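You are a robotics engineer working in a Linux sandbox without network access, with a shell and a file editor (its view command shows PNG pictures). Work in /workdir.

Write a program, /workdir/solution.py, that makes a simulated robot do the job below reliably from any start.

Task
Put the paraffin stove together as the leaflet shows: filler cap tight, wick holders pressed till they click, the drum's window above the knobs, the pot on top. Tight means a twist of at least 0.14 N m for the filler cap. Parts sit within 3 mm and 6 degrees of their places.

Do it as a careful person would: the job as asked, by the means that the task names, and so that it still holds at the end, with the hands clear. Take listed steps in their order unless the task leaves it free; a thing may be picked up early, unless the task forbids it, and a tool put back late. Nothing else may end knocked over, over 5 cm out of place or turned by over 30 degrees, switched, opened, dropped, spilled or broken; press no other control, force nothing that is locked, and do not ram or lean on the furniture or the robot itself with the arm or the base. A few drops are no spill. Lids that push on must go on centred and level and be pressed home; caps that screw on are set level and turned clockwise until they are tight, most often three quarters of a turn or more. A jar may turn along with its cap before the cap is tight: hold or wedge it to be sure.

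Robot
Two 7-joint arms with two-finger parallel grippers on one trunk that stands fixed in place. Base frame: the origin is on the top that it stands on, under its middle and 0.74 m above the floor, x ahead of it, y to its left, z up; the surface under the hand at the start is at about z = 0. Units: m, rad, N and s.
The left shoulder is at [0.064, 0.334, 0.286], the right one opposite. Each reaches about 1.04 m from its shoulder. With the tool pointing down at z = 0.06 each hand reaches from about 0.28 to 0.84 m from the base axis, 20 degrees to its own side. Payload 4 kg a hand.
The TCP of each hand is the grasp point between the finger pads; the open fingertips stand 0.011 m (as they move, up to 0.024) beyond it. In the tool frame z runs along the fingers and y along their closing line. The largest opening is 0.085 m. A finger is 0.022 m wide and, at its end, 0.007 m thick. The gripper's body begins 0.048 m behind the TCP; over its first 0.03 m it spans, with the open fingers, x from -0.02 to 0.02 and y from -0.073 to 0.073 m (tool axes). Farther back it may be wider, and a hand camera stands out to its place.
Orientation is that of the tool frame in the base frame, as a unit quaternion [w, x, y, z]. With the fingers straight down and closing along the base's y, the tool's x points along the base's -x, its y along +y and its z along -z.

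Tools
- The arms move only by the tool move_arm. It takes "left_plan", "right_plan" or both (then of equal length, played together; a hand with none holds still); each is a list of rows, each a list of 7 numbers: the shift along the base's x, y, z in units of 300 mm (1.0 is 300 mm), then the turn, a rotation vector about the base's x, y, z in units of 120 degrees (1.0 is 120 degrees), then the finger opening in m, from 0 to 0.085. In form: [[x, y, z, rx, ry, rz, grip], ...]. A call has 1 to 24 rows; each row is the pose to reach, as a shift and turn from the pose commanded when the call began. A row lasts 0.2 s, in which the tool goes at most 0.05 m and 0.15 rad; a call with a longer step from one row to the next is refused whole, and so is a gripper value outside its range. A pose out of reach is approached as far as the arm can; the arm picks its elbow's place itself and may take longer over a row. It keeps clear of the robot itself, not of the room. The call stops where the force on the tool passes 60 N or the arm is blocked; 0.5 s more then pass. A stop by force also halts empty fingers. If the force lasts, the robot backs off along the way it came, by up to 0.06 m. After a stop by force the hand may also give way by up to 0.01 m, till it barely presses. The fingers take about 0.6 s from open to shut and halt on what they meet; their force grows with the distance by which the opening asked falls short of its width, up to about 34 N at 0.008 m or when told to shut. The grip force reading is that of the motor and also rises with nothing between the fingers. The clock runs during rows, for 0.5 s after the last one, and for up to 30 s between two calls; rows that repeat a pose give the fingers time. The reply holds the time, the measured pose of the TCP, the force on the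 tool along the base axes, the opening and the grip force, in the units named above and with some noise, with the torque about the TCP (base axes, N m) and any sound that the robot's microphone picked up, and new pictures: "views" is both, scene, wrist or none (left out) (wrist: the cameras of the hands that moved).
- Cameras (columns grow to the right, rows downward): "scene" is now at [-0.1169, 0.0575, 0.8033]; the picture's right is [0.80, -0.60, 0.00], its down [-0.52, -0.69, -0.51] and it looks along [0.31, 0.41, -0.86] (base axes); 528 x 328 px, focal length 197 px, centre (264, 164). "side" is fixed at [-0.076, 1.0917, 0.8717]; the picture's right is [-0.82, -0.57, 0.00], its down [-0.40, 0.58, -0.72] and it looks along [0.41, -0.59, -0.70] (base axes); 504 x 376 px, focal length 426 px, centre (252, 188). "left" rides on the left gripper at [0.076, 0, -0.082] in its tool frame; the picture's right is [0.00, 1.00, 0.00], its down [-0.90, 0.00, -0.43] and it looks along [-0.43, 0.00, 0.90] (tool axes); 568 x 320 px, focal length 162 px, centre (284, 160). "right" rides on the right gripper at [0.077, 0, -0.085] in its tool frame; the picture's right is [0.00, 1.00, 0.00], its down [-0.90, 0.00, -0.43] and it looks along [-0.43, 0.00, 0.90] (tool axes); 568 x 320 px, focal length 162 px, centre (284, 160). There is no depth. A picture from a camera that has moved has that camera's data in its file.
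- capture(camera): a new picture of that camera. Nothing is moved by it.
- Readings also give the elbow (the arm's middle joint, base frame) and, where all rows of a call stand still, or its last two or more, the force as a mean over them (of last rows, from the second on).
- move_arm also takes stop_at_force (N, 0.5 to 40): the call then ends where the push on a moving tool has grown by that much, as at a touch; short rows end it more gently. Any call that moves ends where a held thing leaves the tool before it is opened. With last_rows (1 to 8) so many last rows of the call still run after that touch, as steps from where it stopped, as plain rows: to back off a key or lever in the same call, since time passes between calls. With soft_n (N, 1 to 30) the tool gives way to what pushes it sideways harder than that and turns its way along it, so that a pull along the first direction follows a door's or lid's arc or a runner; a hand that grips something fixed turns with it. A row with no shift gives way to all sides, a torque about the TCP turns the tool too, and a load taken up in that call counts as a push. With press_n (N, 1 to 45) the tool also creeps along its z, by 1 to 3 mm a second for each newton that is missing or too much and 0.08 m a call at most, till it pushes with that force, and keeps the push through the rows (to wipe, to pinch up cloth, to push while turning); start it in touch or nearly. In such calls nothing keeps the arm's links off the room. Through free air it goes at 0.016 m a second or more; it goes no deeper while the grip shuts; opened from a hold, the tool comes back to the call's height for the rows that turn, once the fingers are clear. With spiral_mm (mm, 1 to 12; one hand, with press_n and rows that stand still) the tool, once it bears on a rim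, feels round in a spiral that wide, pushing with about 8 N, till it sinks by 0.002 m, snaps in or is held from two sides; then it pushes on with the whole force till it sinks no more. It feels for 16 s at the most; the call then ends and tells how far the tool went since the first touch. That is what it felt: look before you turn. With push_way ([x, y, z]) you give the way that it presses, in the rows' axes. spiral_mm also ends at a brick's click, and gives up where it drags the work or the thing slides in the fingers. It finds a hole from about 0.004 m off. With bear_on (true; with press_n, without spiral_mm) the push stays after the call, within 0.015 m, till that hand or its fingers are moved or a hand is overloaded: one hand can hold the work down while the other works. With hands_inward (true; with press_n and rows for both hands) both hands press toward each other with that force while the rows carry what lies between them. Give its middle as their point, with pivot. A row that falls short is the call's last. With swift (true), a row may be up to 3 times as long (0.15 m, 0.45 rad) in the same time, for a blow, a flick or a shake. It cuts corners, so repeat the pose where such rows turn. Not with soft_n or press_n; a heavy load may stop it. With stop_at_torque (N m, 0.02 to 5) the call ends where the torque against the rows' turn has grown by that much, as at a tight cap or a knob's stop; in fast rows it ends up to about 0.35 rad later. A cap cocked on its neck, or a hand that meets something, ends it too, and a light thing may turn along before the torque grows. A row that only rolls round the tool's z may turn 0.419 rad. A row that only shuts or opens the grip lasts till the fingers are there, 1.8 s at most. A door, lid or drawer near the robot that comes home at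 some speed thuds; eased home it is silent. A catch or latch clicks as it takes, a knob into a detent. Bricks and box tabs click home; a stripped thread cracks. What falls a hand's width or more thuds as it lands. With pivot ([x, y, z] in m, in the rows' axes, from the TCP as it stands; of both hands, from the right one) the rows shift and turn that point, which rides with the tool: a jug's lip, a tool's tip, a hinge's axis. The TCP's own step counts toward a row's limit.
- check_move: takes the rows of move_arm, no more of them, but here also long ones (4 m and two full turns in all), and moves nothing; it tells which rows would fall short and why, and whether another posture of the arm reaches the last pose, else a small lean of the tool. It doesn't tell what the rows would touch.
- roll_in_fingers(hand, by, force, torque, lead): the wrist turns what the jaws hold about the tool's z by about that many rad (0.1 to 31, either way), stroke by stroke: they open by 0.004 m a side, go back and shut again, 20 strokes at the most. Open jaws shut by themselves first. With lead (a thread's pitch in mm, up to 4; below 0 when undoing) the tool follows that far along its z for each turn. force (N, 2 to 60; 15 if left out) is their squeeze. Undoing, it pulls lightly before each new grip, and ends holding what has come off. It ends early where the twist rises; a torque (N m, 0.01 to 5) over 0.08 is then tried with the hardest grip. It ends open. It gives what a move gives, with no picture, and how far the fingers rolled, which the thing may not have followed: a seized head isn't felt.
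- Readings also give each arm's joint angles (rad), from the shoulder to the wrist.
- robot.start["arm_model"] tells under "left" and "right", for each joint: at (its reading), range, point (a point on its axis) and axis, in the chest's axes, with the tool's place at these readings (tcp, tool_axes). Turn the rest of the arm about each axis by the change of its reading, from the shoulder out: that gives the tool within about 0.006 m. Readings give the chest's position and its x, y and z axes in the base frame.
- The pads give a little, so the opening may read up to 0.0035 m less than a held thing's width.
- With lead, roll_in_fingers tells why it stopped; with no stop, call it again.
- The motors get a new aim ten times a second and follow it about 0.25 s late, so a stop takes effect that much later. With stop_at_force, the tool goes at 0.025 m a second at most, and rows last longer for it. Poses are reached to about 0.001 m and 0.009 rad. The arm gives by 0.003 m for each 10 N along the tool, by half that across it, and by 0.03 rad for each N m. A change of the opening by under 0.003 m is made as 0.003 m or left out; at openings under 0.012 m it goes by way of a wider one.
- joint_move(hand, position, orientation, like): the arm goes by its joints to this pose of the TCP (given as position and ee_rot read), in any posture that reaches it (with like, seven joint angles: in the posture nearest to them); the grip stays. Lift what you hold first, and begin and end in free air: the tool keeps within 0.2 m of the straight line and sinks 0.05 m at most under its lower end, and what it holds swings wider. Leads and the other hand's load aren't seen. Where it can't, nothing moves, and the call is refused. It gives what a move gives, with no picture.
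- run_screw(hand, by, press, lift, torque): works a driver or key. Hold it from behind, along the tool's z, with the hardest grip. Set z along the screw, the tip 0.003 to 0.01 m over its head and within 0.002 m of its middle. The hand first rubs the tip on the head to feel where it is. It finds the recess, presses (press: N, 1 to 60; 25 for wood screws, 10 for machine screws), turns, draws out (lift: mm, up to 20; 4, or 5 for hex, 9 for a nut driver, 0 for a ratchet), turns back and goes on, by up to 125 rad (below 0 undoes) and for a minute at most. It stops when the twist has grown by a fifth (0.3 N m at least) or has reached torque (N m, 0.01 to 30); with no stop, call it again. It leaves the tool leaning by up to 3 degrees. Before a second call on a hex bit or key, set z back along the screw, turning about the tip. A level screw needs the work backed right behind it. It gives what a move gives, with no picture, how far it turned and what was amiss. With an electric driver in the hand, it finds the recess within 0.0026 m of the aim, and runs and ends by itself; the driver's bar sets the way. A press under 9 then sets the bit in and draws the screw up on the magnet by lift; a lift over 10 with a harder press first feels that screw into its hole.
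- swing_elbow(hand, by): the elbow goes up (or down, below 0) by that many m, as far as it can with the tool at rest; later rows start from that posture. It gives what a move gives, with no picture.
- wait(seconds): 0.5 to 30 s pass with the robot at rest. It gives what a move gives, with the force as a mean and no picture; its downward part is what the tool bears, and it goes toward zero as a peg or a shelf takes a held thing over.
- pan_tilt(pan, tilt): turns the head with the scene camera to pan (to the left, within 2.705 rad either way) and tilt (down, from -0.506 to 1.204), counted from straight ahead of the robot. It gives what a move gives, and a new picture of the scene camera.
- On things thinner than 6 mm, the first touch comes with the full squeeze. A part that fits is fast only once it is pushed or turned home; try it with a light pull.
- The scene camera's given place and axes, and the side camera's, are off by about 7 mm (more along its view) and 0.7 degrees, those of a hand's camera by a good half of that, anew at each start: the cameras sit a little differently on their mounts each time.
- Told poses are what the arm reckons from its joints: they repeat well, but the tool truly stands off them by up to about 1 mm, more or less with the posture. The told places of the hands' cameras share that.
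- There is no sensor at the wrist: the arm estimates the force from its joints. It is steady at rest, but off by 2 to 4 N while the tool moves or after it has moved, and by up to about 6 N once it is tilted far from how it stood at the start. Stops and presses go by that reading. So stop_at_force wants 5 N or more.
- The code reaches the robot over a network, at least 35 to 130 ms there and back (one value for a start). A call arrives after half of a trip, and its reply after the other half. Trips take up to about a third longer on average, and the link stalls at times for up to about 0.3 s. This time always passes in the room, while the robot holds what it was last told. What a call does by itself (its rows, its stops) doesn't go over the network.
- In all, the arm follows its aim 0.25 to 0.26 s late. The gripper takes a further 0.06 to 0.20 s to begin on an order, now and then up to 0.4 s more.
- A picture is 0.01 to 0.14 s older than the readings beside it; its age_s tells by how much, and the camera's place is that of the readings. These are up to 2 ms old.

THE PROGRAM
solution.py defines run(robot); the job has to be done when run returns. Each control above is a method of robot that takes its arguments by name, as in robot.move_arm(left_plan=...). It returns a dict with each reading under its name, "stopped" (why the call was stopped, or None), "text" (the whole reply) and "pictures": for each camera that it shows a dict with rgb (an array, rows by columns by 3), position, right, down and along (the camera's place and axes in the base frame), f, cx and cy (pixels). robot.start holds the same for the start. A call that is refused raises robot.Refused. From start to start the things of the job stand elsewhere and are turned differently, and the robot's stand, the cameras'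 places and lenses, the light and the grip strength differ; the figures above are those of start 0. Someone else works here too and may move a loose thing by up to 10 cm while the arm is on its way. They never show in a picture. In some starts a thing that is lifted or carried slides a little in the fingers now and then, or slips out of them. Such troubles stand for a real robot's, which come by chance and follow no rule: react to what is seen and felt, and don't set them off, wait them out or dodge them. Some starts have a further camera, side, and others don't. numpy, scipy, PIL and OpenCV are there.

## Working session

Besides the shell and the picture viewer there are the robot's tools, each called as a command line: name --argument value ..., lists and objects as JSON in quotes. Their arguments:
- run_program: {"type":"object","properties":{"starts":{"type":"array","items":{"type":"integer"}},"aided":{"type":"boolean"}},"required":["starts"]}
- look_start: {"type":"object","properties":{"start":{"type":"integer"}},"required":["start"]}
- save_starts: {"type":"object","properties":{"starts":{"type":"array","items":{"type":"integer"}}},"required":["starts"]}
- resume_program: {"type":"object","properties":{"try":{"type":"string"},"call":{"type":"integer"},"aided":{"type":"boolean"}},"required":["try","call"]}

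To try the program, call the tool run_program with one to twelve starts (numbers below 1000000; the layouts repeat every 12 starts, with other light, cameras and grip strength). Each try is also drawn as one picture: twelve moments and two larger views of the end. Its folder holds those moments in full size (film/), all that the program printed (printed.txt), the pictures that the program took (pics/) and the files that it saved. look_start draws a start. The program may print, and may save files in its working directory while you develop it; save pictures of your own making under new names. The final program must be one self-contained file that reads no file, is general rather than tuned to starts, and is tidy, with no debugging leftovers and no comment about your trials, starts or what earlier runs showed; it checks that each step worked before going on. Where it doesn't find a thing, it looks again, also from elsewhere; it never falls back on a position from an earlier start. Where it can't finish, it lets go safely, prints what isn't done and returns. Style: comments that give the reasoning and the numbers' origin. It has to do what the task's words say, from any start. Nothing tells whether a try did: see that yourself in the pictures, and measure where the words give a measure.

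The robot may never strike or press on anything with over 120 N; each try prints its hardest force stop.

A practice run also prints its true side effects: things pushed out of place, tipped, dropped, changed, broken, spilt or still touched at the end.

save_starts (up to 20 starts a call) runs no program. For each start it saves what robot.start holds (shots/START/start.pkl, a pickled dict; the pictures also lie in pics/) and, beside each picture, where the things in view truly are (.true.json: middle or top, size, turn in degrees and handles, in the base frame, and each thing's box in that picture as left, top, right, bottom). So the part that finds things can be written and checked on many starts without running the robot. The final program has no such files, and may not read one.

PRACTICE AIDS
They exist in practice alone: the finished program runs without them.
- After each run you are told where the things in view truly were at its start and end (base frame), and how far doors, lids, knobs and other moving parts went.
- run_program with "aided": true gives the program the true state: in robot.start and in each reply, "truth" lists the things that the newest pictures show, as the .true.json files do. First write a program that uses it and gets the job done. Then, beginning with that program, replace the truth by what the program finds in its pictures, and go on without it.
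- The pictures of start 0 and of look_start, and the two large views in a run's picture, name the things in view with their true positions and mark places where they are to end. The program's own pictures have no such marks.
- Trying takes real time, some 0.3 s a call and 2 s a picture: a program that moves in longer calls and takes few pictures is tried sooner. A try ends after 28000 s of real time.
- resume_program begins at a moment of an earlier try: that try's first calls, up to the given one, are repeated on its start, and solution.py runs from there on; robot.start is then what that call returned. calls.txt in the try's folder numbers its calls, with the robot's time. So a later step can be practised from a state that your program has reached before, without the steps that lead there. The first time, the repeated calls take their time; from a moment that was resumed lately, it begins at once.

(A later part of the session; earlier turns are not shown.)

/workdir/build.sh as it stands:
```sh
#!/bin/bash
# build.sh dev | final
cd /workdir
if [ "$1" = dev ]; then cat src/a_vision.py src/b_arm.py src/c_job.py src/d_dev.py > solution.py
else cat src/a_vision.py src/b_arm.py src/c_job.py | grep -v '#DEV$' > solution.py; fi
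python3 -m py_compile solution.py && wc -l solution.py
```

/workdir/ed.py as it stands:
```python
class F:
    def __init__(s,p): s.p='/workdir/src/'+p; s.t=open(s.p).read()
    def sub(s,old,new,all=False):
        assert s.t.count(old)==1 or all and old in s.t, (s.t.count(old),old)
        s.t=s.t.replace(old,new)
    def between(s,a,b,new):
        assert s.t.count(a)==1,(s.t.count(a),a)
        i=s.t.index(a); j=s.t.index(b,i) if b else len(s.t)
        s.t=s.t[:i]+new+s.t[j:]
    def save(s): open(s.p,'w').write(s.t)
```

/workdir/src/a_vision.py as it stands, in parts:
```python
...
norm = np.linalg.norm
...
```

```bash
cd /workdir && cat src/b_arm.py
```

```text
# ---------------------------------------------------------------- arms

UPPER_ARM, FOREARM, HAND = 0.421, 0.3145, 0.3095      # from robot.start["arm_model"]
OPEN = 0.085        # the fingers' largest opening
HOVER = 0.065       # so far over its grasp the fingers are clear of any part
ROW_SHIFT, ROW_TURN = 0.04, 0.12        # four fifths of what move_arm allows a row
YAWS = rad(np.arange(0, 360, 10))


def facing(yaw, lean):
    """The tool pointing down, camera toward -x, leant about its closing line, then turned.

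    A lean below zero lifts the camera over what the fingers hold.
    """
    return upright((0, 0, 0), yaw) @ pose(turn=(0, np.pi - lean, 0))


def raised(T, height):
    T = np.array(T)
    T[..., 2, 3] += height
    return T


def turned_by(axes, *angles):
    """Rotation matrices for arrays of angles about the moving axes."""
    matrices = Rotation.from_euler(axes, np.reshape(angles, (len(axes), -1)).T).as_matrix()
    return matrices.reshape(np.shape(angles[0]) + (3, 3))


def eased(length):
    """Shares of a way of so many full rows, with a soft start and end so that a load is not jerked."""
    n = int(np.ceil(length))
    steps = np.array([0.35, 0.7] + [1.0] * (n - 2) + [0.7, 0.35] if length > 0.6 else [1.0])
    return np.cumsum(steps) / steps.sum()


def line(a, b, step=ROW_SHIFT):
    """Poses on the straight way from a to b, a row apart."""
    shift, turn = b[:3, 3] - a[:3, 3], turn_of(b @ inv(a))
    return [pose(a[:3, 3] + t * shift, t * turn) @ pose(turn=turn_of(a))
            for t in eased(max(norm(shift) / step, norm(turn) / ROW_TURN))]


def hand_points(gap):
    """Points over the fingers, the palm, the camera and the wrist, in the tool frame."""
    camera = [((0.035, -0.03, -0.125), (0.105, 0.03, -0.066))]      # a box round its told place
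    points = []
    for low, high in np.vstack([finger_boxes(gap), camera]):
        box = grid(*[np.linspace(a, b, 2 + int((b - a) / 0.018)) for a, b in zip(low, high)])
        points.append(box[((box == low) | (box == high))[:, :2].any(1) | (box[:, 2] == high[2])])
    ring = 0.047 * radial(np.arange(10) * np.pi / 5)
    return np.vstack(points + [ring - z * UP for z in np.linspace(0.13, HAND + 0.04, 7)])


def body_points(thing):
    """Points round a thing's foot, middle and top, in its own frame."""
    ring = thing.shape.radius * radial(np.arange(16) * np.pi / 8)
    return np.vstack([k * ring + z * thing.shape.height * UP for k, z in ((0.5, 0), (1, 0), (1, 0.5), (1, 1))])


class Hand:
    """One arm: its readings, its camera's mount, a model of its reach and its moves."""

    def __init__(self, robot, name):
        start = robot.start
        self.robot, self.name = robot, name
        self.side = 1 if name == "right" else -1
        self.mirror = np.where(np.arange(7) % 2, 1, self.side)      # the left arm's odd joints count the other way
        self.shoulder = np.add(start["arm_model"][name]["point"][1], start["chest position"])
        self.read(start)
        self.mount = inv(self.pose) @ told_pose(start["pictures"][name])
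        self.calibrated = False
        self.order, self.held = OPEN, None      # the opening last asked for; the thing in the fingers
        self.parking = self.easy(-self.side * rad(60), 0.45)        # out to its own side

    def easy(self, azimuth, reach):
        """A tool pose so far from the shoulder, over everything on the table and with the wrist untwisted."""
        return pose(self.shoulder * [1, 1, 0] + reach * radial(azimuth) + 0.36 * UP) @ facing(azimuth + np.pi, 0)

    def read(self, reply):
        w, x, y, z = reply[self.name + "_ee_rot"]
        self.pose = pose(reply[self.name + "_position"], Rotation.from_quat([x, y, z, w]).as_rotvec())
        self.gap, self.torque = reply[self.name + "_finger_gap"], reply[self.name + "_ft_torque"][2]
        self.joints, self.elbow = np.array(reply[self.name + "_joint angles"]), reply[self.name + "_elbow"]
        self.reply = reply

    def call(self, tool, **arguments):
        try:
            return getattr(self.robot, tool)(**arguments)
        except self.robot.Refused as refusal:
            raise Trouble(f"{tool} was refused: {refusal}") from refusal

    def view(self):
        return View(self.call("capture", camera=self.name)["pictures"][self.name], self)

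    def posture(self, T):
        """The elbow, the wrist and the joint angles for tool poses, with the elbow as high as it goes."""
        wrist = T[..., :3, 3] - HAND * T[..., :3, 2]
        v = wrist - self.shoulder
        reach, azimuth = norm(v, axis=-1), np.arctan2(v[..., 1], v[..., 0])
        stoop = np.arccos(v[..., 2] / reach) - np.arccos(
            np.clip((UPPER_ARM ** 2 + reach ** 2 - FOREARM ** 2) / (2 * UPPER_ARM * reach), -1, 1))
        upper = UPPER_ARM * turned_by("ZY", azimuth, stoop)[..., 2]
        dip = np.arctan2(((v - upper) * radial(azimuth)).sum(-1), (v - upper)[..., 2])
        R = np.swapaxes(turned_by("ZY", azimuth, dip), -1, -2) @ T[..., :3, :3]     # the tool on the forearm
        roll, twist = np.arctan2(R[..., 1, 2], R[..., 0, 2]), np.arctan2(R[..., 2, 1], R[..., 2, 0])
        bend = np.arccos(np.clip(R[..., 2, 2], -1, 1))
        joints = [azimuth, stoop, 0 * stoop, (dip - stoop) % (2 * np.pi), -roll, bend, twist]
        return self.shoulder + upper, wrist, np.stack(joints, -1) * self.mirror

    def forward(self, joints):
        """The tool poses for joint angles of that posture."""
        azimuth, stoop, _, flex, roll, bend, twist = (joints * self.mirror).T
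        upper, forearm = turned_by("ZY", azimuth, stoop), turned_by("ZY", azimuth, stoop + flex)
        T = np.tile(np.eye(4), (len(joints), 1, 1))
        T[:, :3, :3] = forearm @ turned_by("ZYZ", -roll, bend, np.pi - twist)
        T[:, :3, 3] = self.shoulder + UPPER_ARM * upper[..., 2] + FOREARM * forearm[..., 2] + HAND * T[:, :3, 2]
        return T

    def sweep(self, a, b, hump):
        """Poses from a to b at an even rate in all joints, which keeps in their ranges; `hump` raises the middle."""
        ends = self.posture(np.array([a, b]))[2]
        ends[0, 6] = self.side * self.twist() + wrap(ends[0, 6] - self.side * self.twist())

        def poses(t):
            return raised(self.forward(ends[0] + t[:, None] * (ends[1] - ends[0])), hump * np.sin(np.pi * t))

        t = np.linspace(0, 1, 41)
        fine = poses(t)
        turns = Rotation.from_matrix((fine[1:] @ inv(fine[:-1]))[:, :3, :3]).magnitude()
        shifts = norm(np.diff(fine[:, :3, 3], axis=0), axis=1)
        rows = np.r_[0, np.cumsum(np.maximum(shifts / ROW_SHIFT, turns / ROW_TURN))]
        return poses(np.interp(eased(rows[-1]) * rows[-1], rows, t))

    def twist(self, T=None):
        """The wrist's twist, 0 with the camera outward, for tool poses; or now, as the last joint stands."""
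        if T is not None:
            return self.side * self.posture(T)[2][..., 6]
        joint = self.side * self.joints[6]
        return joint + wrap(self.twist(self.pose) - joint)

    def strain(self, T):
        """How near tool poses come to the arm's limits: 0 at ease, about 9 at the last usable pose.

        By the joints' ranges the wrist can be 0.244 to 0.735 m from the shoulder, bend by 2.04
        and twist by 3.05 rad.  If it gets straight, or bends far to the side, it may flip over.
        With the first joint at 1.76 rad it has to squeeze past the mast.
        """
        _, wrist, joints = self.posture(T)
        reach, (roll, bend, twist) = norm(wrist - self.shoulder, axis=-1), joints[..., 4:].T
        excess = [(reach - 0.69) / 0.01, (0.285 - reach) / 0.01, (bend - 1.65) / 0.1, (0.3 - bend) / 0.08,
                  (np.abs(roll) - 1.0) / 0.17, (np.abs(twist) - 2.0) / 0.25, (joints[..., 0] - 1.52) / 0.1]
        return (np.maximum(excess, 0) ** 2).sum(0) + 0.05 * twist ** 2

    def raise_elbow(self):
        """Rows let the elbow drift aside; near the shoulder that would wind the first joint up to its end."""
        if self.posture(self.pose)[0][2] - self.elbow[2] > 0.005:
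            before = self.joints  #DEV
            self.read(self.call("swing_elbow", hand=self.name, by=0.4))
            log("swing", np.round(before, 1), np.round(self.joints, 1), np.round(self.posture(self.pose)[2], 1), quiet=True)  #DEV

    def wound_up(self):
        """Whether the joints are so far off the planned posture that they will not come back by themselves."""
        return np.abs(wrap(self.joints - self.posture(self.pose)[2])).max() > 1.4

    def unwind(self):
        """Rises, and goes by the joints to the planned posture at the parking place, or just higher up."""
        log("UNWIND", np.round(self.joints, 1), np.round(self.posture(self.pose)[2], 1))  #DEV
        self.rise(np.clip(0.4 - self.pose[2, 3], 0, 0.25))
        for goal in (self.parking, raised(self.pose, 0.05)):
            x, y, z, w = Rotation.from_matrix(goal[:3, :3]).as_quat()
            if self.wound_up() and self.pose[2, 3] > 0.2:       # the tool may sink by 0.05 m on that way
                with suppress(Trouble):
                    self.read(self.call("joint_move", hand=self.name, position=goal[:3, 3].tolist(),
                                        orientation=[w, x, y, z], like=self.posture(goal)[2].tolist()))
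        log("  now", np.round(self.joints, 1), np.round(self.posture(self.pose)[2], 1))  #DEV

    def rows(self, poses):
        """The rows of move_arm for poses: it counts from the present pose, in units of 0.3 m and 120 degrees."""
        return [[*((T[:3, 3] - self.pose[:3, 3]) / 0.3).tolist(),
                 *(turn_of(T @ inv(self.pose)) / rad(120)).tolist(), float(self.order)] for T in poses]

    def reaches(self, T):
        reply = self.call("check_move", **{self.name + "_plan": self.rows([T])})
        return self.name + " hand would fall short" not in reply

    def move(self, poses, gap=None, rest=1, **options):
        """Goes through the poses, in calls of up to 24 rows; returns why it was stopped, if it was.

        The last pose is repeated `rest` times, as the arm follows late.  Fingers that have shut
        to half their load's width have lost it.
        """
        self.order = self.order if gap is None else gap
        poses = list(poses)
        while poses:
            turns = np.cumsum([norm(turn_of(b @ inv(a))) for a, b in zip([self.pose] + poses, poses)])
            n = max(1, min(24 - rest, int(np.sum(turns < 2.2))))      # in longer turns the elbow drifts too far
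            chunk, poses = poses[:n], poses[n:]
            self.read(self.call("move_arm", **{self.name + "_plan": self.rows(chunk + chunk[-1:] * rest)}, **options))
            log_move(self, chunk[-1], options)  #DEV
            if self.held and self.gap < 0.5 * GRIPS[self.held.kind].width:
                part, self.held = self.held, None
                part.attach(None)
                part.pose = upright(part.place * [1, 1, 0], yaw_of(part.pose))
                raise Trouble(f"the {part.kind} slipped out of the fingers")
            if self.reply["stopped"] or poses and norm(self.pose[:3, 3] - chunk[-1][:3, 3]) > 0.008:
                return self.reply["stopped"] or "the arm fell short"
            if poses:
                self.raise_elbow()
        return None

    def grip(self, gap):
        self.move([self.pose], gap, rest=0)

    def rise(self, height=HOVER, step=ROW_SHIFT):
        self.move(line(self.pose, raised(self.pose, height), step))

    def shift(self, goal):
        """Goes straight to a pose.  A second go takes out what friction, or a press before, left over."""
        self.move(line(self.pose, goal))
        if 0.0007 < norm(self.pose[:3, 3] - goal[:3, 3]) < 0.02:
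            self.move([goal])
        if norm(self.pose[:3, 3] - goal[:3, 3]) > 0.008:
            raise Trouble(f"the {self.name} hand did not get where it was sent")

    def lower(self, goal):
        """Goes gently toward a pose till it touches; returns the height left.

        The force reading wanders by up to 6 N in motion, so a touch is 12 N.
        """
        self.move(line(self.pose, goal, 0.005), stop_at_force=12)
        return self.pose[2, 3] - goal[2, 3]


# ---------------------------------------------------------------- planning

class Room:
    """The things, what else stands on the table, and what poses and ways cost among them."""

    CELL, CORNER, SIZE = 0.01, np.array([-0.5, -1.2, 0.0]), (181, 241, 41)     # a map of all that the arms reach
    TALLEST = 0.30      # what is not seen to be free counts as a little taller than the leaflet

    def __init__(self, hands):
        self.hands, self.things, self.failures = hands, [], []
        self.heights, self.bare = np.full(self.SIZE[:2], self.TALLEST), np.zeros(self.SIZE[:2], bool)
        self.cells = grid(*map(np.arange, self.SIZE[:2]), [0]).reshape(*self.SIZE[:2], 3) * self.CELL + self.CORNER
        self.carve([])

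    def carve(self, views):
        """Lowers the height map wherever a picture shows table or tray behind it, and notes the bare table."""
        for view in views:
            ground = np.maximum(view.colour("table"), view.colour("tray"))
            ground = cv2.morphologyEx(ground, cv2.MORPH_CLOSE, np.ones((3, 3)))
            # The erosion allows for the camera's error; the leaflet's drawings take up to 3 % of a picture.
            _, labels, stats, _ = cv2.connectedComponentsWithStats(cv2.erode(ground, np.ones((5, 5))).astype(np.uint8))
            ground = np.float32((labels > 0) & (stats[labels, cv2.CC_STAT_AREA] > 0.05 * ground.size))
            self.bare |= sample(ground * view.colour("table"), view.project(self.cells)) > 0.5
            for z in np.arange(0, self.TALLEST, 0.02):
                free = sample(ground, view.project(self.cells + z * UP)) > 0.5
                self.heights[free] = np.minimum(self.heights[free], z)
        for thing in self.things:       # these have their own models, and will move
            if thing.parent is None:
                at_foot = apply(inv(thing.pose), self.cells + (thing.place[2] + 0.004) * UP)
                self.heights[(thing.shape.distance(at_foot) < 0.05) | (norm(at_foot, axis=-1) < 0.07)] = 0
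        solid = np.arange(self.SIZE[2]) * self.CELL < self.heights[..., None] - 0.015
        self.gaps = distance_transform_edt(~solid).astype(np.float32) * self.CELL - self.CELL

    def clearings(self, near):
        """The four best spots on the bare table to set a part down: 0.1 m of room is worth 0.5 m of way.

        A leaning hand has no use for over 0.15 m of room, and can't work within 0.25 m of a shoulder.
        """
        room = distance_transform_edt(cv2.medianBlur(np.uint8(self.bare), 3)) * self.CELL
        for thing in self.things:
            room = np.minimum(room, thing.shape.distance(apply(inv(thing.pose), self.cells + 0.02 * UP)))
        for hand in self.hands:
            room *= norm((self.cells - hand.shoulder)[..., :2], axis=-1) > 0.25
        score = np.minimum(room, 0.15) - 0.2 * norm(self.cells - near, axis=-1)
        peaks = (score == cv2.dilate(score, np.ones((15, 15)))) & (room > 0.045)
        return self.cells[peaks][np.argsort(-score[peaks])][:4]

    def posts(self, hand, parked):
        """What this hand must keep off of the robot, as (end, end, radius): mast, shoulders and the other arm."""
        posts = [(np.zeros(3), 0.9 * UP, 0.04)]
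        for h in self.hands:
            posts.append((h.shoulder * [1, 1, 0], h.shoulder, 0.055))
            if h is not hand:
                T = h.parking if parked else h.pose
                elbow, wrist = h.posture(T)[:2]
                posts += [(h.shoulder, elbow, 0.06), (elbow, wrist, 0.08), (wrist, T[:3, 3], 0.12)]
        return posts

    def clearance(self, hand, poses, own, skip=None, parked=True):
        """For each tool pose, the least distance of its points `own` from anything but `skip`."""
        points = np.einsum("nij,pj->npi", poses[:, :3, :3], own) + poses[:, None, :3, 3]
        index = np.clip(np.round((points - self.CORNER) / self.CELL).astype(int), 0, np.array(self.SIZE) - 1)
        gaps = np.minimum(self.gaps[index[..., 0], index[..., 1], index[..., 2]], points[..., 2] - 0.002)
        for thing in self.things:
            if thing is not skip and not isinstance(thing.parent, Hand):
                local = apply(inv(thing.pose), points)
                near = norm(local - thing.shape.height / 2 * UP, axis=-1) < thing.shape.radius + 0.08
                gaps[near] = np.minimum(gaps[near], thing.shape.distance(local[near]))
        elbow, wrist = hand.posture(poses)[:2]
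        forearm = elbow[:, None] + np.linspace(0, 1, 5)[:, None] * (wrist - elbow)[:, None]
        least = gaps.min(1)
        for a, b, radius in self.posts(hand, parked):
            for some, girth in ((points[:, ::2], 0.0), (forearm, 0.045)):
                t = np.clip((some - a) @ (b - a) / ((b - a) @ (b - a)), 0, 1)
                least = np.minimum(least, norm(some - a - t[..., None] * (b - a), axis=-1).min(1) - radius - girth)
        return least

    def cost(self, hand, poses, gap, lift=0.0, want=0.012, skip=None):
        """What tool poses cost that are reached from `lift` above; over about 12 they are no good.

        That is the arm's strain, and up to 12 more as the clearance shrinks from `want` to nothing.
        """
        flat = poses.reshape(-1, 4, 4)
        cost = np.maximum(hand.strain(flat), hand.strain(raised(flat, lift)))
        for name, T in self.failures:       # what failed is tried again only for want of anything else
            alike = (norm(flat[:, :2, 3] - T[:2, 3], axis=1) < 0.03) & (norm(flat - T, axis=(1, 2)) < 0.5)
            cost += 4 * alike * (name == hand.name)
        usable = cost < 25
        if usable.any():
            gaps = np.min([self.clearance(hand, raised(flat[usable], z), hand_points(gap), skip) for z in {0, lift}], 0)
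            cost[usable] += (3.5 * np.maximum(1 - gaps / want, 0)) ** 2 + 30 * (gaps < 0)
        return np.where(usable, cost, cost + 100).reshape(poses.shape[:-2])

    def way(self, hand, start, goal, own, needed):
        """The cost and the poses of a way up, across and down, as low as is safe.

        It costs 50 if the points `own` come nearer to anything than is `needed`.
        """
        ends, best = np.array([start, goal]), None
        for cruise in (0, 0.15, 0.175, 0.20, 0.24, 0.28, 0.32, 0.36, 0.41):
            first, last = (raised(T, max(cruise - T[2, 3], 0)) for T in ends)
            climb = first[2, 3] - start[2, 3] + last[2, 3] - goal[2, 3]
            for hump in (0, 0.05, 0.12):
                cost = 6 * climb + 14 * hump
                if cruise and not climb or best and best[0] < cost:
                    continue
                poses = np.vstack([[first], hand.sweep(first, last, hump)[:-1], [last]])
                cost += max(hand.strain(poses).max() - hand.strain(ends).max(), 0)
                least = self.clearance(hand, poses, own, parked=False).min()
                cost += (3.5 * max(1 - least / 0.03, 0)) ** 2 + 50 * (least < needed)
                # A long way had better pass over drum and pot (0.116 m), wherever someone may have put them.
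                lowest = (poses[:, 2, :3] @ own.T + poses[:, 2, 3:]).min()
                cost += 2 * (norm((start - goal)[:2, 3]) > 0.12 and lowest < 0.125)
                if best is None or cost < best[0]:
                    legs = [line(a, b) if norm(a - b) > 1e-6 else [] for a, b in ((start, first), (last, goal))]
                    best = cost, legs[0] + list(poses[1:]) + legs[1]
                    info = cruise, hump, round(float(least), 3), round(float(hand.strain(poses).max()), 1), len(best[1])  #DEV
        log("route", hand.name, round(float(best[0]), 1), info, quiet=best[0] < 4)  #DEV
        return best

    def route(self, hand, goal, gap):
        """Poses to the goal.  Where the wrist would swing into the mast, it goes round by an easy pose."""
        own = hand_points(gap)
        if hand.held:
            own = np.vstack([own, apply(hand.held.local, body_points(hand.held))])
        # Where the hand stands close to something already, it only must not get closer.
        needed = min(0.003, self.clearance(hand, hand.pose[None], own, parked=False)[0] - 0.002)
        cost, poses = self.way(hand, hand.pose, goal, own, needed)
        for via in (hand.easy(azimuth, reach) for reach in (0.25, 0.4) for azimuth in rad([0, -45, 45])):
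            if cost > 20 and hand.strain(via) < 4:
                there, on = self.way(hand, hand.pose, via, own, needed), self.way(hand, via, goal, own, needed)
                if there[0] + on[0] < cost:
                    cost, poses = there[0] + on[0], there[1] + on[1]
        if cost > 50:
            self.failures.append((hand.name, goal))
            raise Trouble(f"there is no free way for the {hand.name} hand")
        return poses

    def go(self, hand, goal, gap=None):
        """Takes the hand to a pose in free air, and leaves the arm in the planned posture."""
        hand.raise_elbow()
        for _ in range(2):
            if hand.wound_up():
                hand.unwind()
            stopped = hand.move(self.route(hand, goal, gap or hand.gap), gap)
            hand.raise_elbow()
            if not hand.wound_up():
                break
        if stopped or norm(hand.pose[:3, 3] - goal[:3, 3]) > 0.01 or norm(turn_of(hand.pose @ inv(goal))) > 0.08:
            self.failures.append((hand.name, goal))
            raise Trouble(f"the {hand.name} hand did not get where it was sent ({stopped or 'it fell short'})")

    def lookout(self, hand, target, distance, way=-UP, twist=None):
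        """The cost (over 100: none will do) and the tool pose from which the camera best sees a target.

        It is to look along `way`, with the wrist near that `twist`, or else near its present one.
        """
        poses = np.array([facing(yaw, lean) for lean in rad(np.arange(-50, 41, 10)) for yaw in YAWS])
        # The target is to lie 19 degrees above the picture's middle, clear of the fingers.
        ray = poses[:, :3, :3] @ hand.mount[:3, :3] @ [0, -0.33, 0.944]
        poses[:, :3, 3] = target - distance * ray - poses[:, :3, :3] @ hand.mount[:3, 3]
        cost = self.cost(hand, poses, OPEN, want=0.035)
        cost += 100 * (cost > 8) + (np.arccos(np.clip(ray @ way, -1, 1)) / 0.3) ** 2
        turned = hand.twist(poses) - (hand.twist() if twist is None else twist)
        cost += (0.1 if twist is None else 1.0) * turned ** 2
        return cost.min(), poses[cost.argmin()]
```

```bash
cd /workdir && python3 - <<'E'
from ed import F
f=F('b_arm.py')
f.sub('''and can't work within 0.25 m of a shoulder.''','''and can't work within 0.25 m of a shoulder or the mast.''')
f.sub('''        for hand in self.hands:
            room *= norm((self.cells - hand.shoulder)[..., :2], axis=-1) > 0.25
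''','''        for post in [np.zeros(3)] + [hand.shoulder for hand in self.hands]:
            room *= norm((self.cells - post)[..., :2], axis=-1) > 0.25
''')
f.save()
E
./build.sh dev; awk 'length>120' src/*.py | grep -v DEV; grep -n "tank" runs/035_start2/log.txt | head -20; ls runs/035_start2; cat runs/035_start2/printed.txt | tail -30
```

```text
2052 solution.py
            if name == "check_move" and "in reach" not in rep["text"]: log("CHECK", rep["text"][:300].replace("\n", "; "))
    log("move", h.name[0], np.round(h.pose[:3, 3], 3), "err", np.round(e, 1), "F", r[h.name + "_contact_force"], "gap", h.gap, "q", np.round(h.joints, 1), "dq %.2f" % np.abs(wrap(h.joints - h.posture(h.pose)[2])).max(), options or "", (r["stopped"] or "")[:150], quiet=not odd)
    return "T%s" % np.round(1000 * (c - x["centre"]), 1) + (" yaw %.1f" % np.degrees(wrap(yaw_of(t.pose) - rad(x["yaw"]), PERIOD[t.kind])) if t.kind in PERIOD else "") + (" tilt %s" % x["tilt"] if x["tilt"] else "")
    im = cv2.resize(np.clip(255 * (view.rgb / 255) ** 0.85, 0, 255).astype(np.uint8)[:, :, ::-1], None, fx=s, fy=s, interpolation=cv2.INTER_CUBIC)
            cv2.circle(im, tuple(np.round(((u + 0.5) * s - 0.5) * 16).astype(int)), 12, (0, 0, 255) if abs(a) < 0.9 and b > 7 else (255, 0, 255), -1, cv2.LINE_AA, 4)
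    pickle.dump(dict(rgb=view.rgb.astype(np.float16), f=view.f, centre=view.centre, base=view.base, mount=view.hand.mount, open=view.open > 0.5, gap=view.hand.gap,
    h = job.room.heights; im = cv2.applyColorMap((h / 0.3 * 255).astype(np.uint8), cv2.COLORMAP_VIRIDIS); im = cv2.resize(im, None, fx=3, fy=3, interpolation=0)
            p = (apply(t.pose, np.array([x, y, 0])) - job.room.CORNER) / 0.01 * 3; cv2.circle(im, (int(p[1]), int(p[0])), int(r * 300), (0, 0, 255), 1)
calls.txt
film
film.png
log.txt
map.png
o
pics
printed.txt
replies.txt
solution.py
the pot slipped out of the fingers
the pot had fallen and has been set down anew
the pot slipped out of the fingers
the pot had fallen and has been set down anew
the pot slipped out of the fingers
the flame cap was in the way and has been set down anew
the flame cap was in the way and has been set down anew
the pot had fallen and has been set down anew
```

```bash
cd /workdir && sed -n 1,430p src/a_vision.py
```

```text
"""Puts the paraffin stove together in the leaflet's order.

Every thing has a model of its edges.  A hand's camera fits these models to
its pictures: on the trays, in the fingers and on the stove.  A planner picks
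the hand, turn and lean that reach a part and its seat without touching
anything else.  Each step is checked before the next: the grip by the fingers'
opening, the seat by its height and by a picture, a wick holder by its click
and the filler cap by the twist that it bears.

Units are m, rad and N; poses are 4 x 4 matrices.
"""
from contextlib import suppress

import cv2
import numpy as np
from scipy.ndimage import distance_transform_edt
from scipy.optimize import least_squares
from scipy.spatial.transform import Rotation

UP = np.array([0.0, 0.0, 1.0])
rad = np.radians
norm = np.linalg.norm


class Trouble(Exception):
    """A step did not work; the text says what was seen or felt."""


class Blocked(Trouble):
    """No hand has the room, or the reach, to take a part."""


# ---------------------------------------------------------------- poses

def pose(place=(0, 0, 0), turn=(0, 0, 0)):
    """The pose at a place, turned by a rotation vector."""
    T = np.eye(4)
    T[:3, :3] = cv2.Rodrigues(np.array(turn, float))[0]
    T[:3, 3] = place
    return T


def upright(place, yaw=0.0):
    return pose(place, (0, 0, yaw))


def inv(T):
    return np.linalg.inv(T)


def apply(T, points):
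    return points @ T[:3, :3].T + T[:3, 3]


def yaw_of(T):
    return np.arctan2(T[1, 0] - T[0, 1], T[0, 0] + T[1, 1])


def turn_of(T):
    return Rotation.from_matrix(T[:3, :3]).as_rotvec()


def wrap(angle, period=2 * np.pi):
    return (angle + period / 2) % period - period / 2


def radial(angle):
    """Level unit vectors at these angles from x."""
    angle = np.asarray(angle, float)
    return np.stack([np.cos(angle), np.sin(angle), 0 * angle], -1)


def unit(v):
    return v / np.maximum(norm(v, axis=-1, keepdims=True), 1e-12)


def best_of(options):
    """That one of the tuples whose first item is the greatest."""
    return max(options, key=lambda option: option[0])


def grid(*axes):
    """All combinations of the axes' values, one to a row."""
    return np.stack(np.meshgrid(*axes, indexing="ij"), -1).reshape(-1, len(axes))


def span(half, step):
    """Values a step apart from -half to half."""
    n = int(round(half / step))
    return np.arange(-n, n + 1) * step


# ---------------------------------------------------------------- shapes

# An edge's contrast: weights on (red, green, blue) whose sum is larger inside
# the edge than outside.  ANY is for edges whose sign depends on the light.
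ANY = np.zeros(3)
LIGHT = np.array([0.58, 0.58, 0.58])
WHITE = np.array([0.3, 0.3, 0.9])
BRASS = np.array([1.0, 0.0, -0.6])      # against enamel, even in a highlight
NO_BLUE = np.array([0.3, 0.0, -1.1])    # brass against tray and table
TEAL = np.array([-1.2, 0.3, 0.3])
FRAME = np.array([0.8, 0.0, -1.2])      # brass against cream; blind to the panes' edges beside it
PANE = np.array([-1.0, -0.3, 0.7])      # dark against brass; blind to the frame's edge


class Shape:
    """The edges and the bulk of a thing, in its own frame (origin at its foot).

    lathes: turned bodies as (x, y, bore, outline's contrast, [(r, z), ...]),
        the outer profile from the foot up.
    rings: level circles that show as edges, (x, y, r, z, contrast).
    lines: other edges, (points, outward directions, contrast, test); the test
        tells from the direction to the eye where a point shows.
    bulk: further upright tubes that hide things and are in the hand's way.
    """

    def __init__(self, lathes, rings, lines=(), bulk=()):
        self.lathes, self.rings, self.lines = lathes, rings, lines
        solids = list(bulk)
        for x, y, bore, _, profile in lathes:
            for (r0, z0), (r1, z1) in zip(profile, profile[1:]):
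                n = 1 + int(abs(r1 - r0) / 0.003)
                r, z = np.linspace(r0, r1, n + 1), np.linspace(z0, z1, n + 1)
                solids += [(x, y, bore, min(r[i:i + 2]), z[i], z[i + 1]) for i in range(n) if z1 > z0]
        self.solids = np.array(solids)      # upright tubes: x, y, inner r, outer r, foot, top
        self.radius = (norm(self.solids[:, :2], axis=1) + self.solids[:, 3]).max()
        self.height = self.solids[:, 5].max()

    def edges(self, eye, step):
        """Rows of (point, tangent, outward direction, contrast) as seen from the eye."""
        rows = [np.zeros((0, 12))]

        def add(point, tangent, out, contrast):
            rows.append(np.hstack(np.broadcast_arrays(point, tangent, out, contrast)))

        def circle(r):
            n = max(16, int(2 * np.pi * r / step))
            return radial(np.arange(n) * 2 * np.pi / n)

        for x, y, r, z, contrast in self.rings:
            out = circle(r)
            add([x, y, z] + r * out, np.cross(UP, out), out, contrast)
        for x, y, _, contrast, profile in self.lathes:
            if contrast is None:
                continue
            e = eye - [x, y, 0]
            below = (0.0, -1.0)
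            for (r0, z0), (r1, z1) in zip(profile, profile[1:]):
                face = (z1 - z0, r0 - r1)   # the band's normal: outward and upward parts
                # A corner of the profile is outline where one of its two faces looks at the eye.
                out = circle(r0)
                front = [nr * (out @ e - r0) + nz * (e[2] - z0) > 0 for nr, nz in (below, face)]
                out = out[front[0] != front[1]]
                add([x, y, z0] + r0 * out, np.cross(UP, out), out, contrast)
                below = face
                # The band itself is outline along the two lines where the view grazes it.
                cosine = (r0 - face[1] / max(face[0], 1e-9) * (e[2] - z0)) / max(norm(e[:2]), 1e-9)
                n = int((z1 - z0) / step + 0.5)
                if abs(cosine) < 0.9 and n:
                    t = (np.arange(n)[:, None] + 0.5) / n
                    for out in radial(np.arctan2(e[1], e[0]) + np.arccos(cosine) * np.array([-1, 1])):
                        along = (r1 - r0) * out + (z1 - z0) * UP
                        add([x, y, z0] + r0 * out + t * along, unit(along), out, contrast)
        for points, out, contrast, test in self.lines:
            keep = test(unit(eye - points), points, out) & (np.arange(len(points)) % max(1, round(step / 0.001)) == 0)
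            add(points[keep], unit(np.gradient(points, axis=0))[keep], out[keep], contrast)
        return np.vstack(rows)

    def hides(self, points, eye):
        """Which points have some of this body between them and the eye; its skin of 0.3 mm doesn't count."""
        x, y, inner, outer, foot, top = self.solids.T[:, :, None]
        ray = eye - points
        rise = np.where(np.abs(ray[:, 2]) < 1e-6, 1e-6, ray[:, 2])
        ends = (foot + 3e-4 - points[:, 2]) / rise, (top - 3e-4 - points[:, 2]) / rise
        t0, t1 = np.maximum(np.minimum(*ends), 0), np.minimum(np.maximum(*ends), 1)
        px, py = points[:, 0] - x, points[:, 1] - y
        nearest = -(px * ray[:, 0] + py * ray[:, 1]) / np.maximum((ray[:, :2] ** 2).sum(1), 1e-12)
        r0, r1, least = (np.hypot(px + t * ray[:, 0], py + t * ray[:, 1])
                         for t in (t0, t1, np.clip(nearest, t0, np.maximum(t0, t1))))
        return ((t1 > t0) & (least < outer - 3e-4) & (np.maximum(r0, r1) > inner + 3e-4)).any(0)

    def distance(self, points):
        """How far the points (of any array shape) lie outside this body."""
        best = np.full(points.shape[:-1], np.inf)
        for x, y, inner, outer, foot, top in self.solids:
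            r = np.hypot(points[..., 0] - x, points[..., 1] - y)
            side = np.maximum(r - outer, inner - r) if inner else r - outer
            level = np.maximum(points[..., 2] - top, foot - points[..., 2])
            outside = np.hypot(np.maximum(side, 0), np.maximum(level, 0))
            best = np.minimum(best, outside + np.minimum(np.maximum(side, level), 0))
        return best


def stretch(a, b):
    """Points a millimetre apart from a to b."""
    return np.linspace(a, b, int(norm(np.subtract(b, a)) / 0.001) + 2)


# The sizes of the things were measured on close pictures of them.  The wick tubes and the filler neck
# are given in the tank's frame; a tray's floor lies so high over the table.
TUBES = 0.037 * radial(rad([90, 210, 330]))
NECK = np.array([0.126, 0.0, 0.0])
TRAY_FLOOR = 0.006


def tank_shape(x0=-0.091, x1=0.157, half=0.0867, corner=0.035, top=0.0473):
    """Origin under the middle of the brass ring, x toward the filler neck, knobs at -y."""
    centres = np.array([[x1 - corner, half - corner, top], [x0 + corner, half - corner, top],
                        [x0 + corner, corner - half, top], [x1 - corner, corner - half, top]])
    points, outs = [], []
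    for i, centre in enumerate(centres):
        arc = radial(rad(90 * i + np.linspace(1, 89, 46)))
        side = stretch(centre, centres[(i + 1) % 4])
        outs += [arc, np.tile(radial(rad(90 * i + 90)), (len(side), 1))]
        points += [centre + corner * arc, side + corner * outs[-1]]
    # The top's border is a sharp edge only where the wall under it faces away.
    border = (np.vstack(points), np.vstack(outs), TEAL, lambda eye, _, out: (eye * out).sum(1) < -0.05)
    lathes = [(x, y, 0, None, [(0.010, 0.05), (0.010, 0.078)]) for x, y, _ in TUBES]
    lathes += [(0, 0, 0.062, None, [(0.0645, 0.05), (0.0645, 0.0605)]),
               (NECK[0], 0, 0, None, [(0.016, 0.05), (0.016, 0.0604), (0.010, 0.0604), (0.010, 0.072)])]
    rings = [(0, 0, 0.0645, 0.0605, BRASS), (0, 0, 0.062, 0.0605, -BRASS),
             (NECK[0], 0, 0.010, 0.072, BRASS), (NECK[0], 0, 0.016, 0.0604, BRASS)]
    rings += [(x, y, 0.010, 0.078, BRASS) for x, y, _ in TUBES]
    bulk = [(x, y, 0, corner, 0, top) for x, y, _ in centres]
    bulk += [(x, 0, 0, half, 0, top) for x in (x0 + half, x1 - half)]
    return Shape(lathes, rings, [border], bulk)


def drum_shape():
    """The window lies at -y: a brass frame round two dark panes, as (from, to, foot, top) on the wall."""
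    def on_wall(a, b):
        s, z = stretch(a, b).T
        return 0.070 * radial(s / 0.070 - np.pi / 2) + z[:, None] * UP

    def in_sight(eye, points, _):
        return (eye * unit(points * [1, 1, 0])).sum(1) > 0.1

    lines = []
    for left, right, low, high, contrast in ((-0.0255, 0.0255, 0.0294, 0.0695, FRAME),
                                             (-0.0212, -0.0015, 0.0336, 0.0651, PANE),
                                             (0.0015, 0.0212, 0.0336, 0.0651, PANE)):
        for sign, s, z in ((-1, left, low), (1, right, high)):
            side, level = on_wall((s, low), (s, high)), on_wall((left, z), (right, z))
            lines += [(side, sign * unit(np.cross(UP, side)), contrast, in_sight),
                      (level, np.tile(sign * UP, (len(level), 1)), contrast, in_sight)]
    return Shape([(0, 0, 0.0665, ANY, [(0.070, 0), (0.070, 0.110)])],
                 [(0, 0, 0.070, 0.110, LIGHT), (0, 0, 0.0665, 0.110, -LIGHT), (0, 0, 0.0665, 0, ANY)], lines)


def grate_shape(half=0.0036, hub=0.0187, inner=0.0568):
    """A ring whose lip sinks into the drum, and six spokes, one of them along x."""
    lines = []
    for k in range(6):
        for sign in (-1, 1):
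            out = sign * radial(rad(60 * k + 90))
            points = stretch(0.024 * radial(rad(60 * k)), 0.050 * radial(rad(60 * k))) + half * out + 0.022 * UP
            lines.append((points, np.tile(out, (len(points), 1)), ANY, lambda eye, *_: eye[:, 2] > 0))
    spokes = [(*(r * radial(rad(60 * k)))[:2], 0, half + 0.0005, 0.012, 0.022)
              for k in range(6) for r in np.arange(0.022, inner, 0.007)]
    return Shape([(0, 0, inner, None, [(0.064, 0), (0.064, 0.009), (0.072, 0.009), (0.072, 0.022)])],
                 [(0, 0, r, 0.022, ANY) for r in (0.072, inner, hub)],
                 lines, [(0, 0, 0, hub, 0.012, 0.022)] + spokes)


SHAPES = {
    "tank": tank_shape(),
    "wick holder": Shape(
        [(0, 0, 0.0117, NO_BLUE, [(0.0204, 0), (0.0204, 0.0048), (0.016, 0.007), (0.016, 0.030)]),
         (0, 0, 0.0117, None, [(0.0151, 0.030), (0.0151, 0.036)])],
        [(0, 0, 0.0151, 0.036, WHITE), (0, 0, 0.0117, 0.036, -WHITE)]),
    "filler cap": Shape(
        [(0, 0, 0, NO_BLUE, [(0.0164, 0), (0.0164, 0.0177), (0.0143, 0.021)])],
        [(0, 0, 0.0143, 0.021, ANY)]),
    "flame cap": Shape(
        [(0, 0, 0, ANY, [(0.0205, 0), (0.0205, 0.0543)])],
        [(0, 0, 0.0205, 0.0543, ANY), (0, 0, 0.0205, 0.046, -WHITE), (0, 0, 0.0205, 0.015, WHITE)]),   # a matt sleeve
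    "drum": drum_shape(),
    "grate": grate_shape(),
    "pot": Shape(
        [(0, 0, 0, ANY, [(0.0274, 0), (0.0365, 0.0143), (0.0388, 0.0335), (0.0342, 0.0538),
                         (0.0257, 0.0698), (0.0269, 0.0921)]),
         (0, 0, 0, None, [(0.0089, 0.0921), (0.0089, 0.108)])],
        [(0, 0, 0.0269, 0.0921, ANY), (0, 0, 0.0089, 0.108, ANY)]),
}
# A part that lies catches the light otherwise, and shows the dark opening in its foot, which tells its ends apart.
LYING = {
    "wick holder": Shape(
        [(0, 0, 0.0117, ANY, [(0.0204, 0), (0.0204, 0.0048), (0.016, 0.0052), (0.016, 0.030), (0.0151, 0.036)])],
        [(0, 0, 0.016, 0.030, ANY), (0, 0, 0.0151, 0.036, ANY), (0, 0, 0.0117, 0.036, -LIGHT),
         (0, 0, 0.0117, 0, -LIGHT)]),
    "filler cap": Shape(
        [(0, 0, 0, ANY, [(0.0164, 0), (0.0164, 0.0177), (0.0143, 0.021)])],
        [(0, 0, 0.0143, 0.021, ANY), (0, 0, 0.011, 0, -LIGHT)]),
    "flame cap": Shape(
        [(0, 0, 0, ANY, [(0.0205, 0), (0.0205, 0.0543)])],
        [(0, 0, 0.0205, 0.0543, ANY), (0, 0, 0.0172, 0, -LIGHT)]),
}
# A material that a thing must show on a circle (r, z); the edges of tank and drum are proof enough.
MARKS = {"wick holder": ("brass", 0.0185, 0.005), "filler cap": ("brass", 0.008, 0.021),
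         "flame cap": ("grey", 0.012, 0.055), "grate": ("dark", 0.0645, 0.022), "pot": ("dark", 0.018, 0.092)}
# After what turn about its axis a thing looks the same; 0 for any.
PERIOD = {"tank": 2 * np.pi, "drum": 2 * np.pi, "grate": np.pi / 3}


def finger_tip(gap):
    """How far the fingertips stand beyond the TCP: they swing on links of 0.057 m."""
    return np.sqrt(0.057 ** 2 - (gap / 2 - 0.005) ** 2) - 0.032


def finger_boxes(gap):
    """The fingers, their links and the palm as boxes (low corner, high corner) in the tool frame.

    The sizes are the gripper's stated ones, filled in from how it shows in the pictures.
    """
    y, tip = gap / 2, finger_tip(gap)
    one = [((-0.011, y, tip - 0.038), (0.011, y + 0.008, tip)),
           ((-0.0135, y, tip - 0.06), (0.0135, y + 0.026, tip - 0.036)),
           ((-0.02, min(y, 0.02), -0.10), (0.02, max(y + 0.033, 0.064), tip - 0.048))]
    other = [((a[0], -b[1], a[2]), (b[0], -a[1], b[2])) for a, b in one]
    return np.array(one + other + [((-0.0375, -0.043, -0.13), (0.0375, 0.043, -0.066))])


class Thing:
    """A thing in the room.  It stands free, or rides on a parent: a hand or the tank."""

    def __init__(self, kind, local, parent=None):
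        self.kind, self.local, self.parent = kind, local, parent
        self.home = None        # where its foot last stood flat on a tray or the table

    @property
    def shape(self):
        lies = self.kind in LYING and self.parent is None and self.tilt > rad(45)
        return (LYING if lies else SHAPES)[self.kind]

    @property
    def pose(self):
        return self.local if self.parent is None else self.parent.pose @ self.local

    @pose.setter
    def pose(self, T):
        self.local = T if self.parent is None else inv(self.parent.pose) @ T

    @property
    def place(self):
        return self.pose[:3, 3]

    @property
    def middle(self):
        return apply(self.pose, self.shape.height / 2 * UP)

    @property
    def lowest(self):
        """The height of a turned part's lowest point."""
        r, heights = self.shape.solids[:, 3:4], self.shape.solids[:, 4:]
        return self.place[2] + (heights * np.cos(self.tilt) - r * np.sin(self.tilt)).min()

    @property
    def tilt(self):
        return np.arccos(np.clip(self.pose[2, 2], -1, 1))

    @property
    def grounded(self):
        """Whether it is loose on a tray or the table, and not up on the stove."""
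        return self.parent is None and self.lowest < 0.03

    @property
    def fallen(self):
        return self.parent is None and self.tilt > rad(8)

    @property
    def turns(self):
        """Whether a turn about the vertical changes its look."""
        return self.kind in PERIOD or self.fallen

    def attach(self, parent):
        T = self.pose
        self.parent = parent
        self.pose = T


# ---------------------------------------------------------------- pictures

# The table's red/green and blue/green, as a mean over many cameras.
TABLE = np.array([0.83, 1.0, 0.885], np.float32)
# Least and most red/green, blue/green and green, once the cast is taken out.  Ratios ignore light and shade.
MATERIALS = {
    "table": ((0.72, 0.8, 35), (0.89, 0.95, 256)),
    "tray": ((0.98, 0.64, 35), (1.2, 0.88, 256)),
    "teal": ((0.0, 0.7, 25), (0.66, 1.2, 256)),
    "brass": ((0.9, 0.0, 20), (2.5, 0.62, 257)),
    "grey": ((0.86, 0.89, 20), (1.08, 1.2, 257)),
    "dark": ((0.85, 0.92, 10), (1.1, 1.25, 150)),
}


def balanced(rgb):
    """Takes out a camera's colour cast, which is up to 10 %; the table shows in any picture and is the reference.

    White things may come within that range of the table's colour too, but are redder by 0.12.
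    """
    smooth = cv2.GaussianBlur(rgb, (0, 0), 1.0) + 1
    ratios = smooth / smooth[..., 1:2]
    table = ratios[(np.abs(ratios / TABLE - 1) < 0.14).all(-1) & (smooth[..., 1] > 50)]
    if table.size < 0.03 * rgb.size:
        return rgb
    return rgb * TABLE / np.median(table[table[:, 0] < np.percentile(table[:, 0], 15) + 0.05], axis=0)


def told_pose(picture):
    """The camera's pose as a picture tells it: x to the right, y down, z along the view."""
    T = np.eye(4)
    T[:3] = np.array([picture[k] for k in ("right", "down", "along", "position")]).T
    T[:3, :3] = Rotation.from_matrix(T[:3, :3]).as_matrix()
    return T


def sample(image, pixels):
    """The image's values at pixel positions of any array shape; zero outside."""
    flat = pixels.reshape(-1, 2).astype(np.float32)
    padded = np.resize(flat, (-(-len(flat) // 1024) or 1, 1024, 2))     # remap takes no very long rows
    values = cv2.remap(image, padded, None, cv2.INTER_LINEAR)
    return values.reshape((-1,) + image.shape[2:])[:len(flat)].reshape(pixels.shape[:-1] + image.shape[2:])


class View:
    """One picture.  That of a hand's camera takes its pose from the tool and the mount."""

    def __init__(self, picture, hand=None):
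        self.rgb = cv2.GaussianBlur(balanced(np.asarray(picture["rgb"], np.float32)), (0, 0), 0.5)
```

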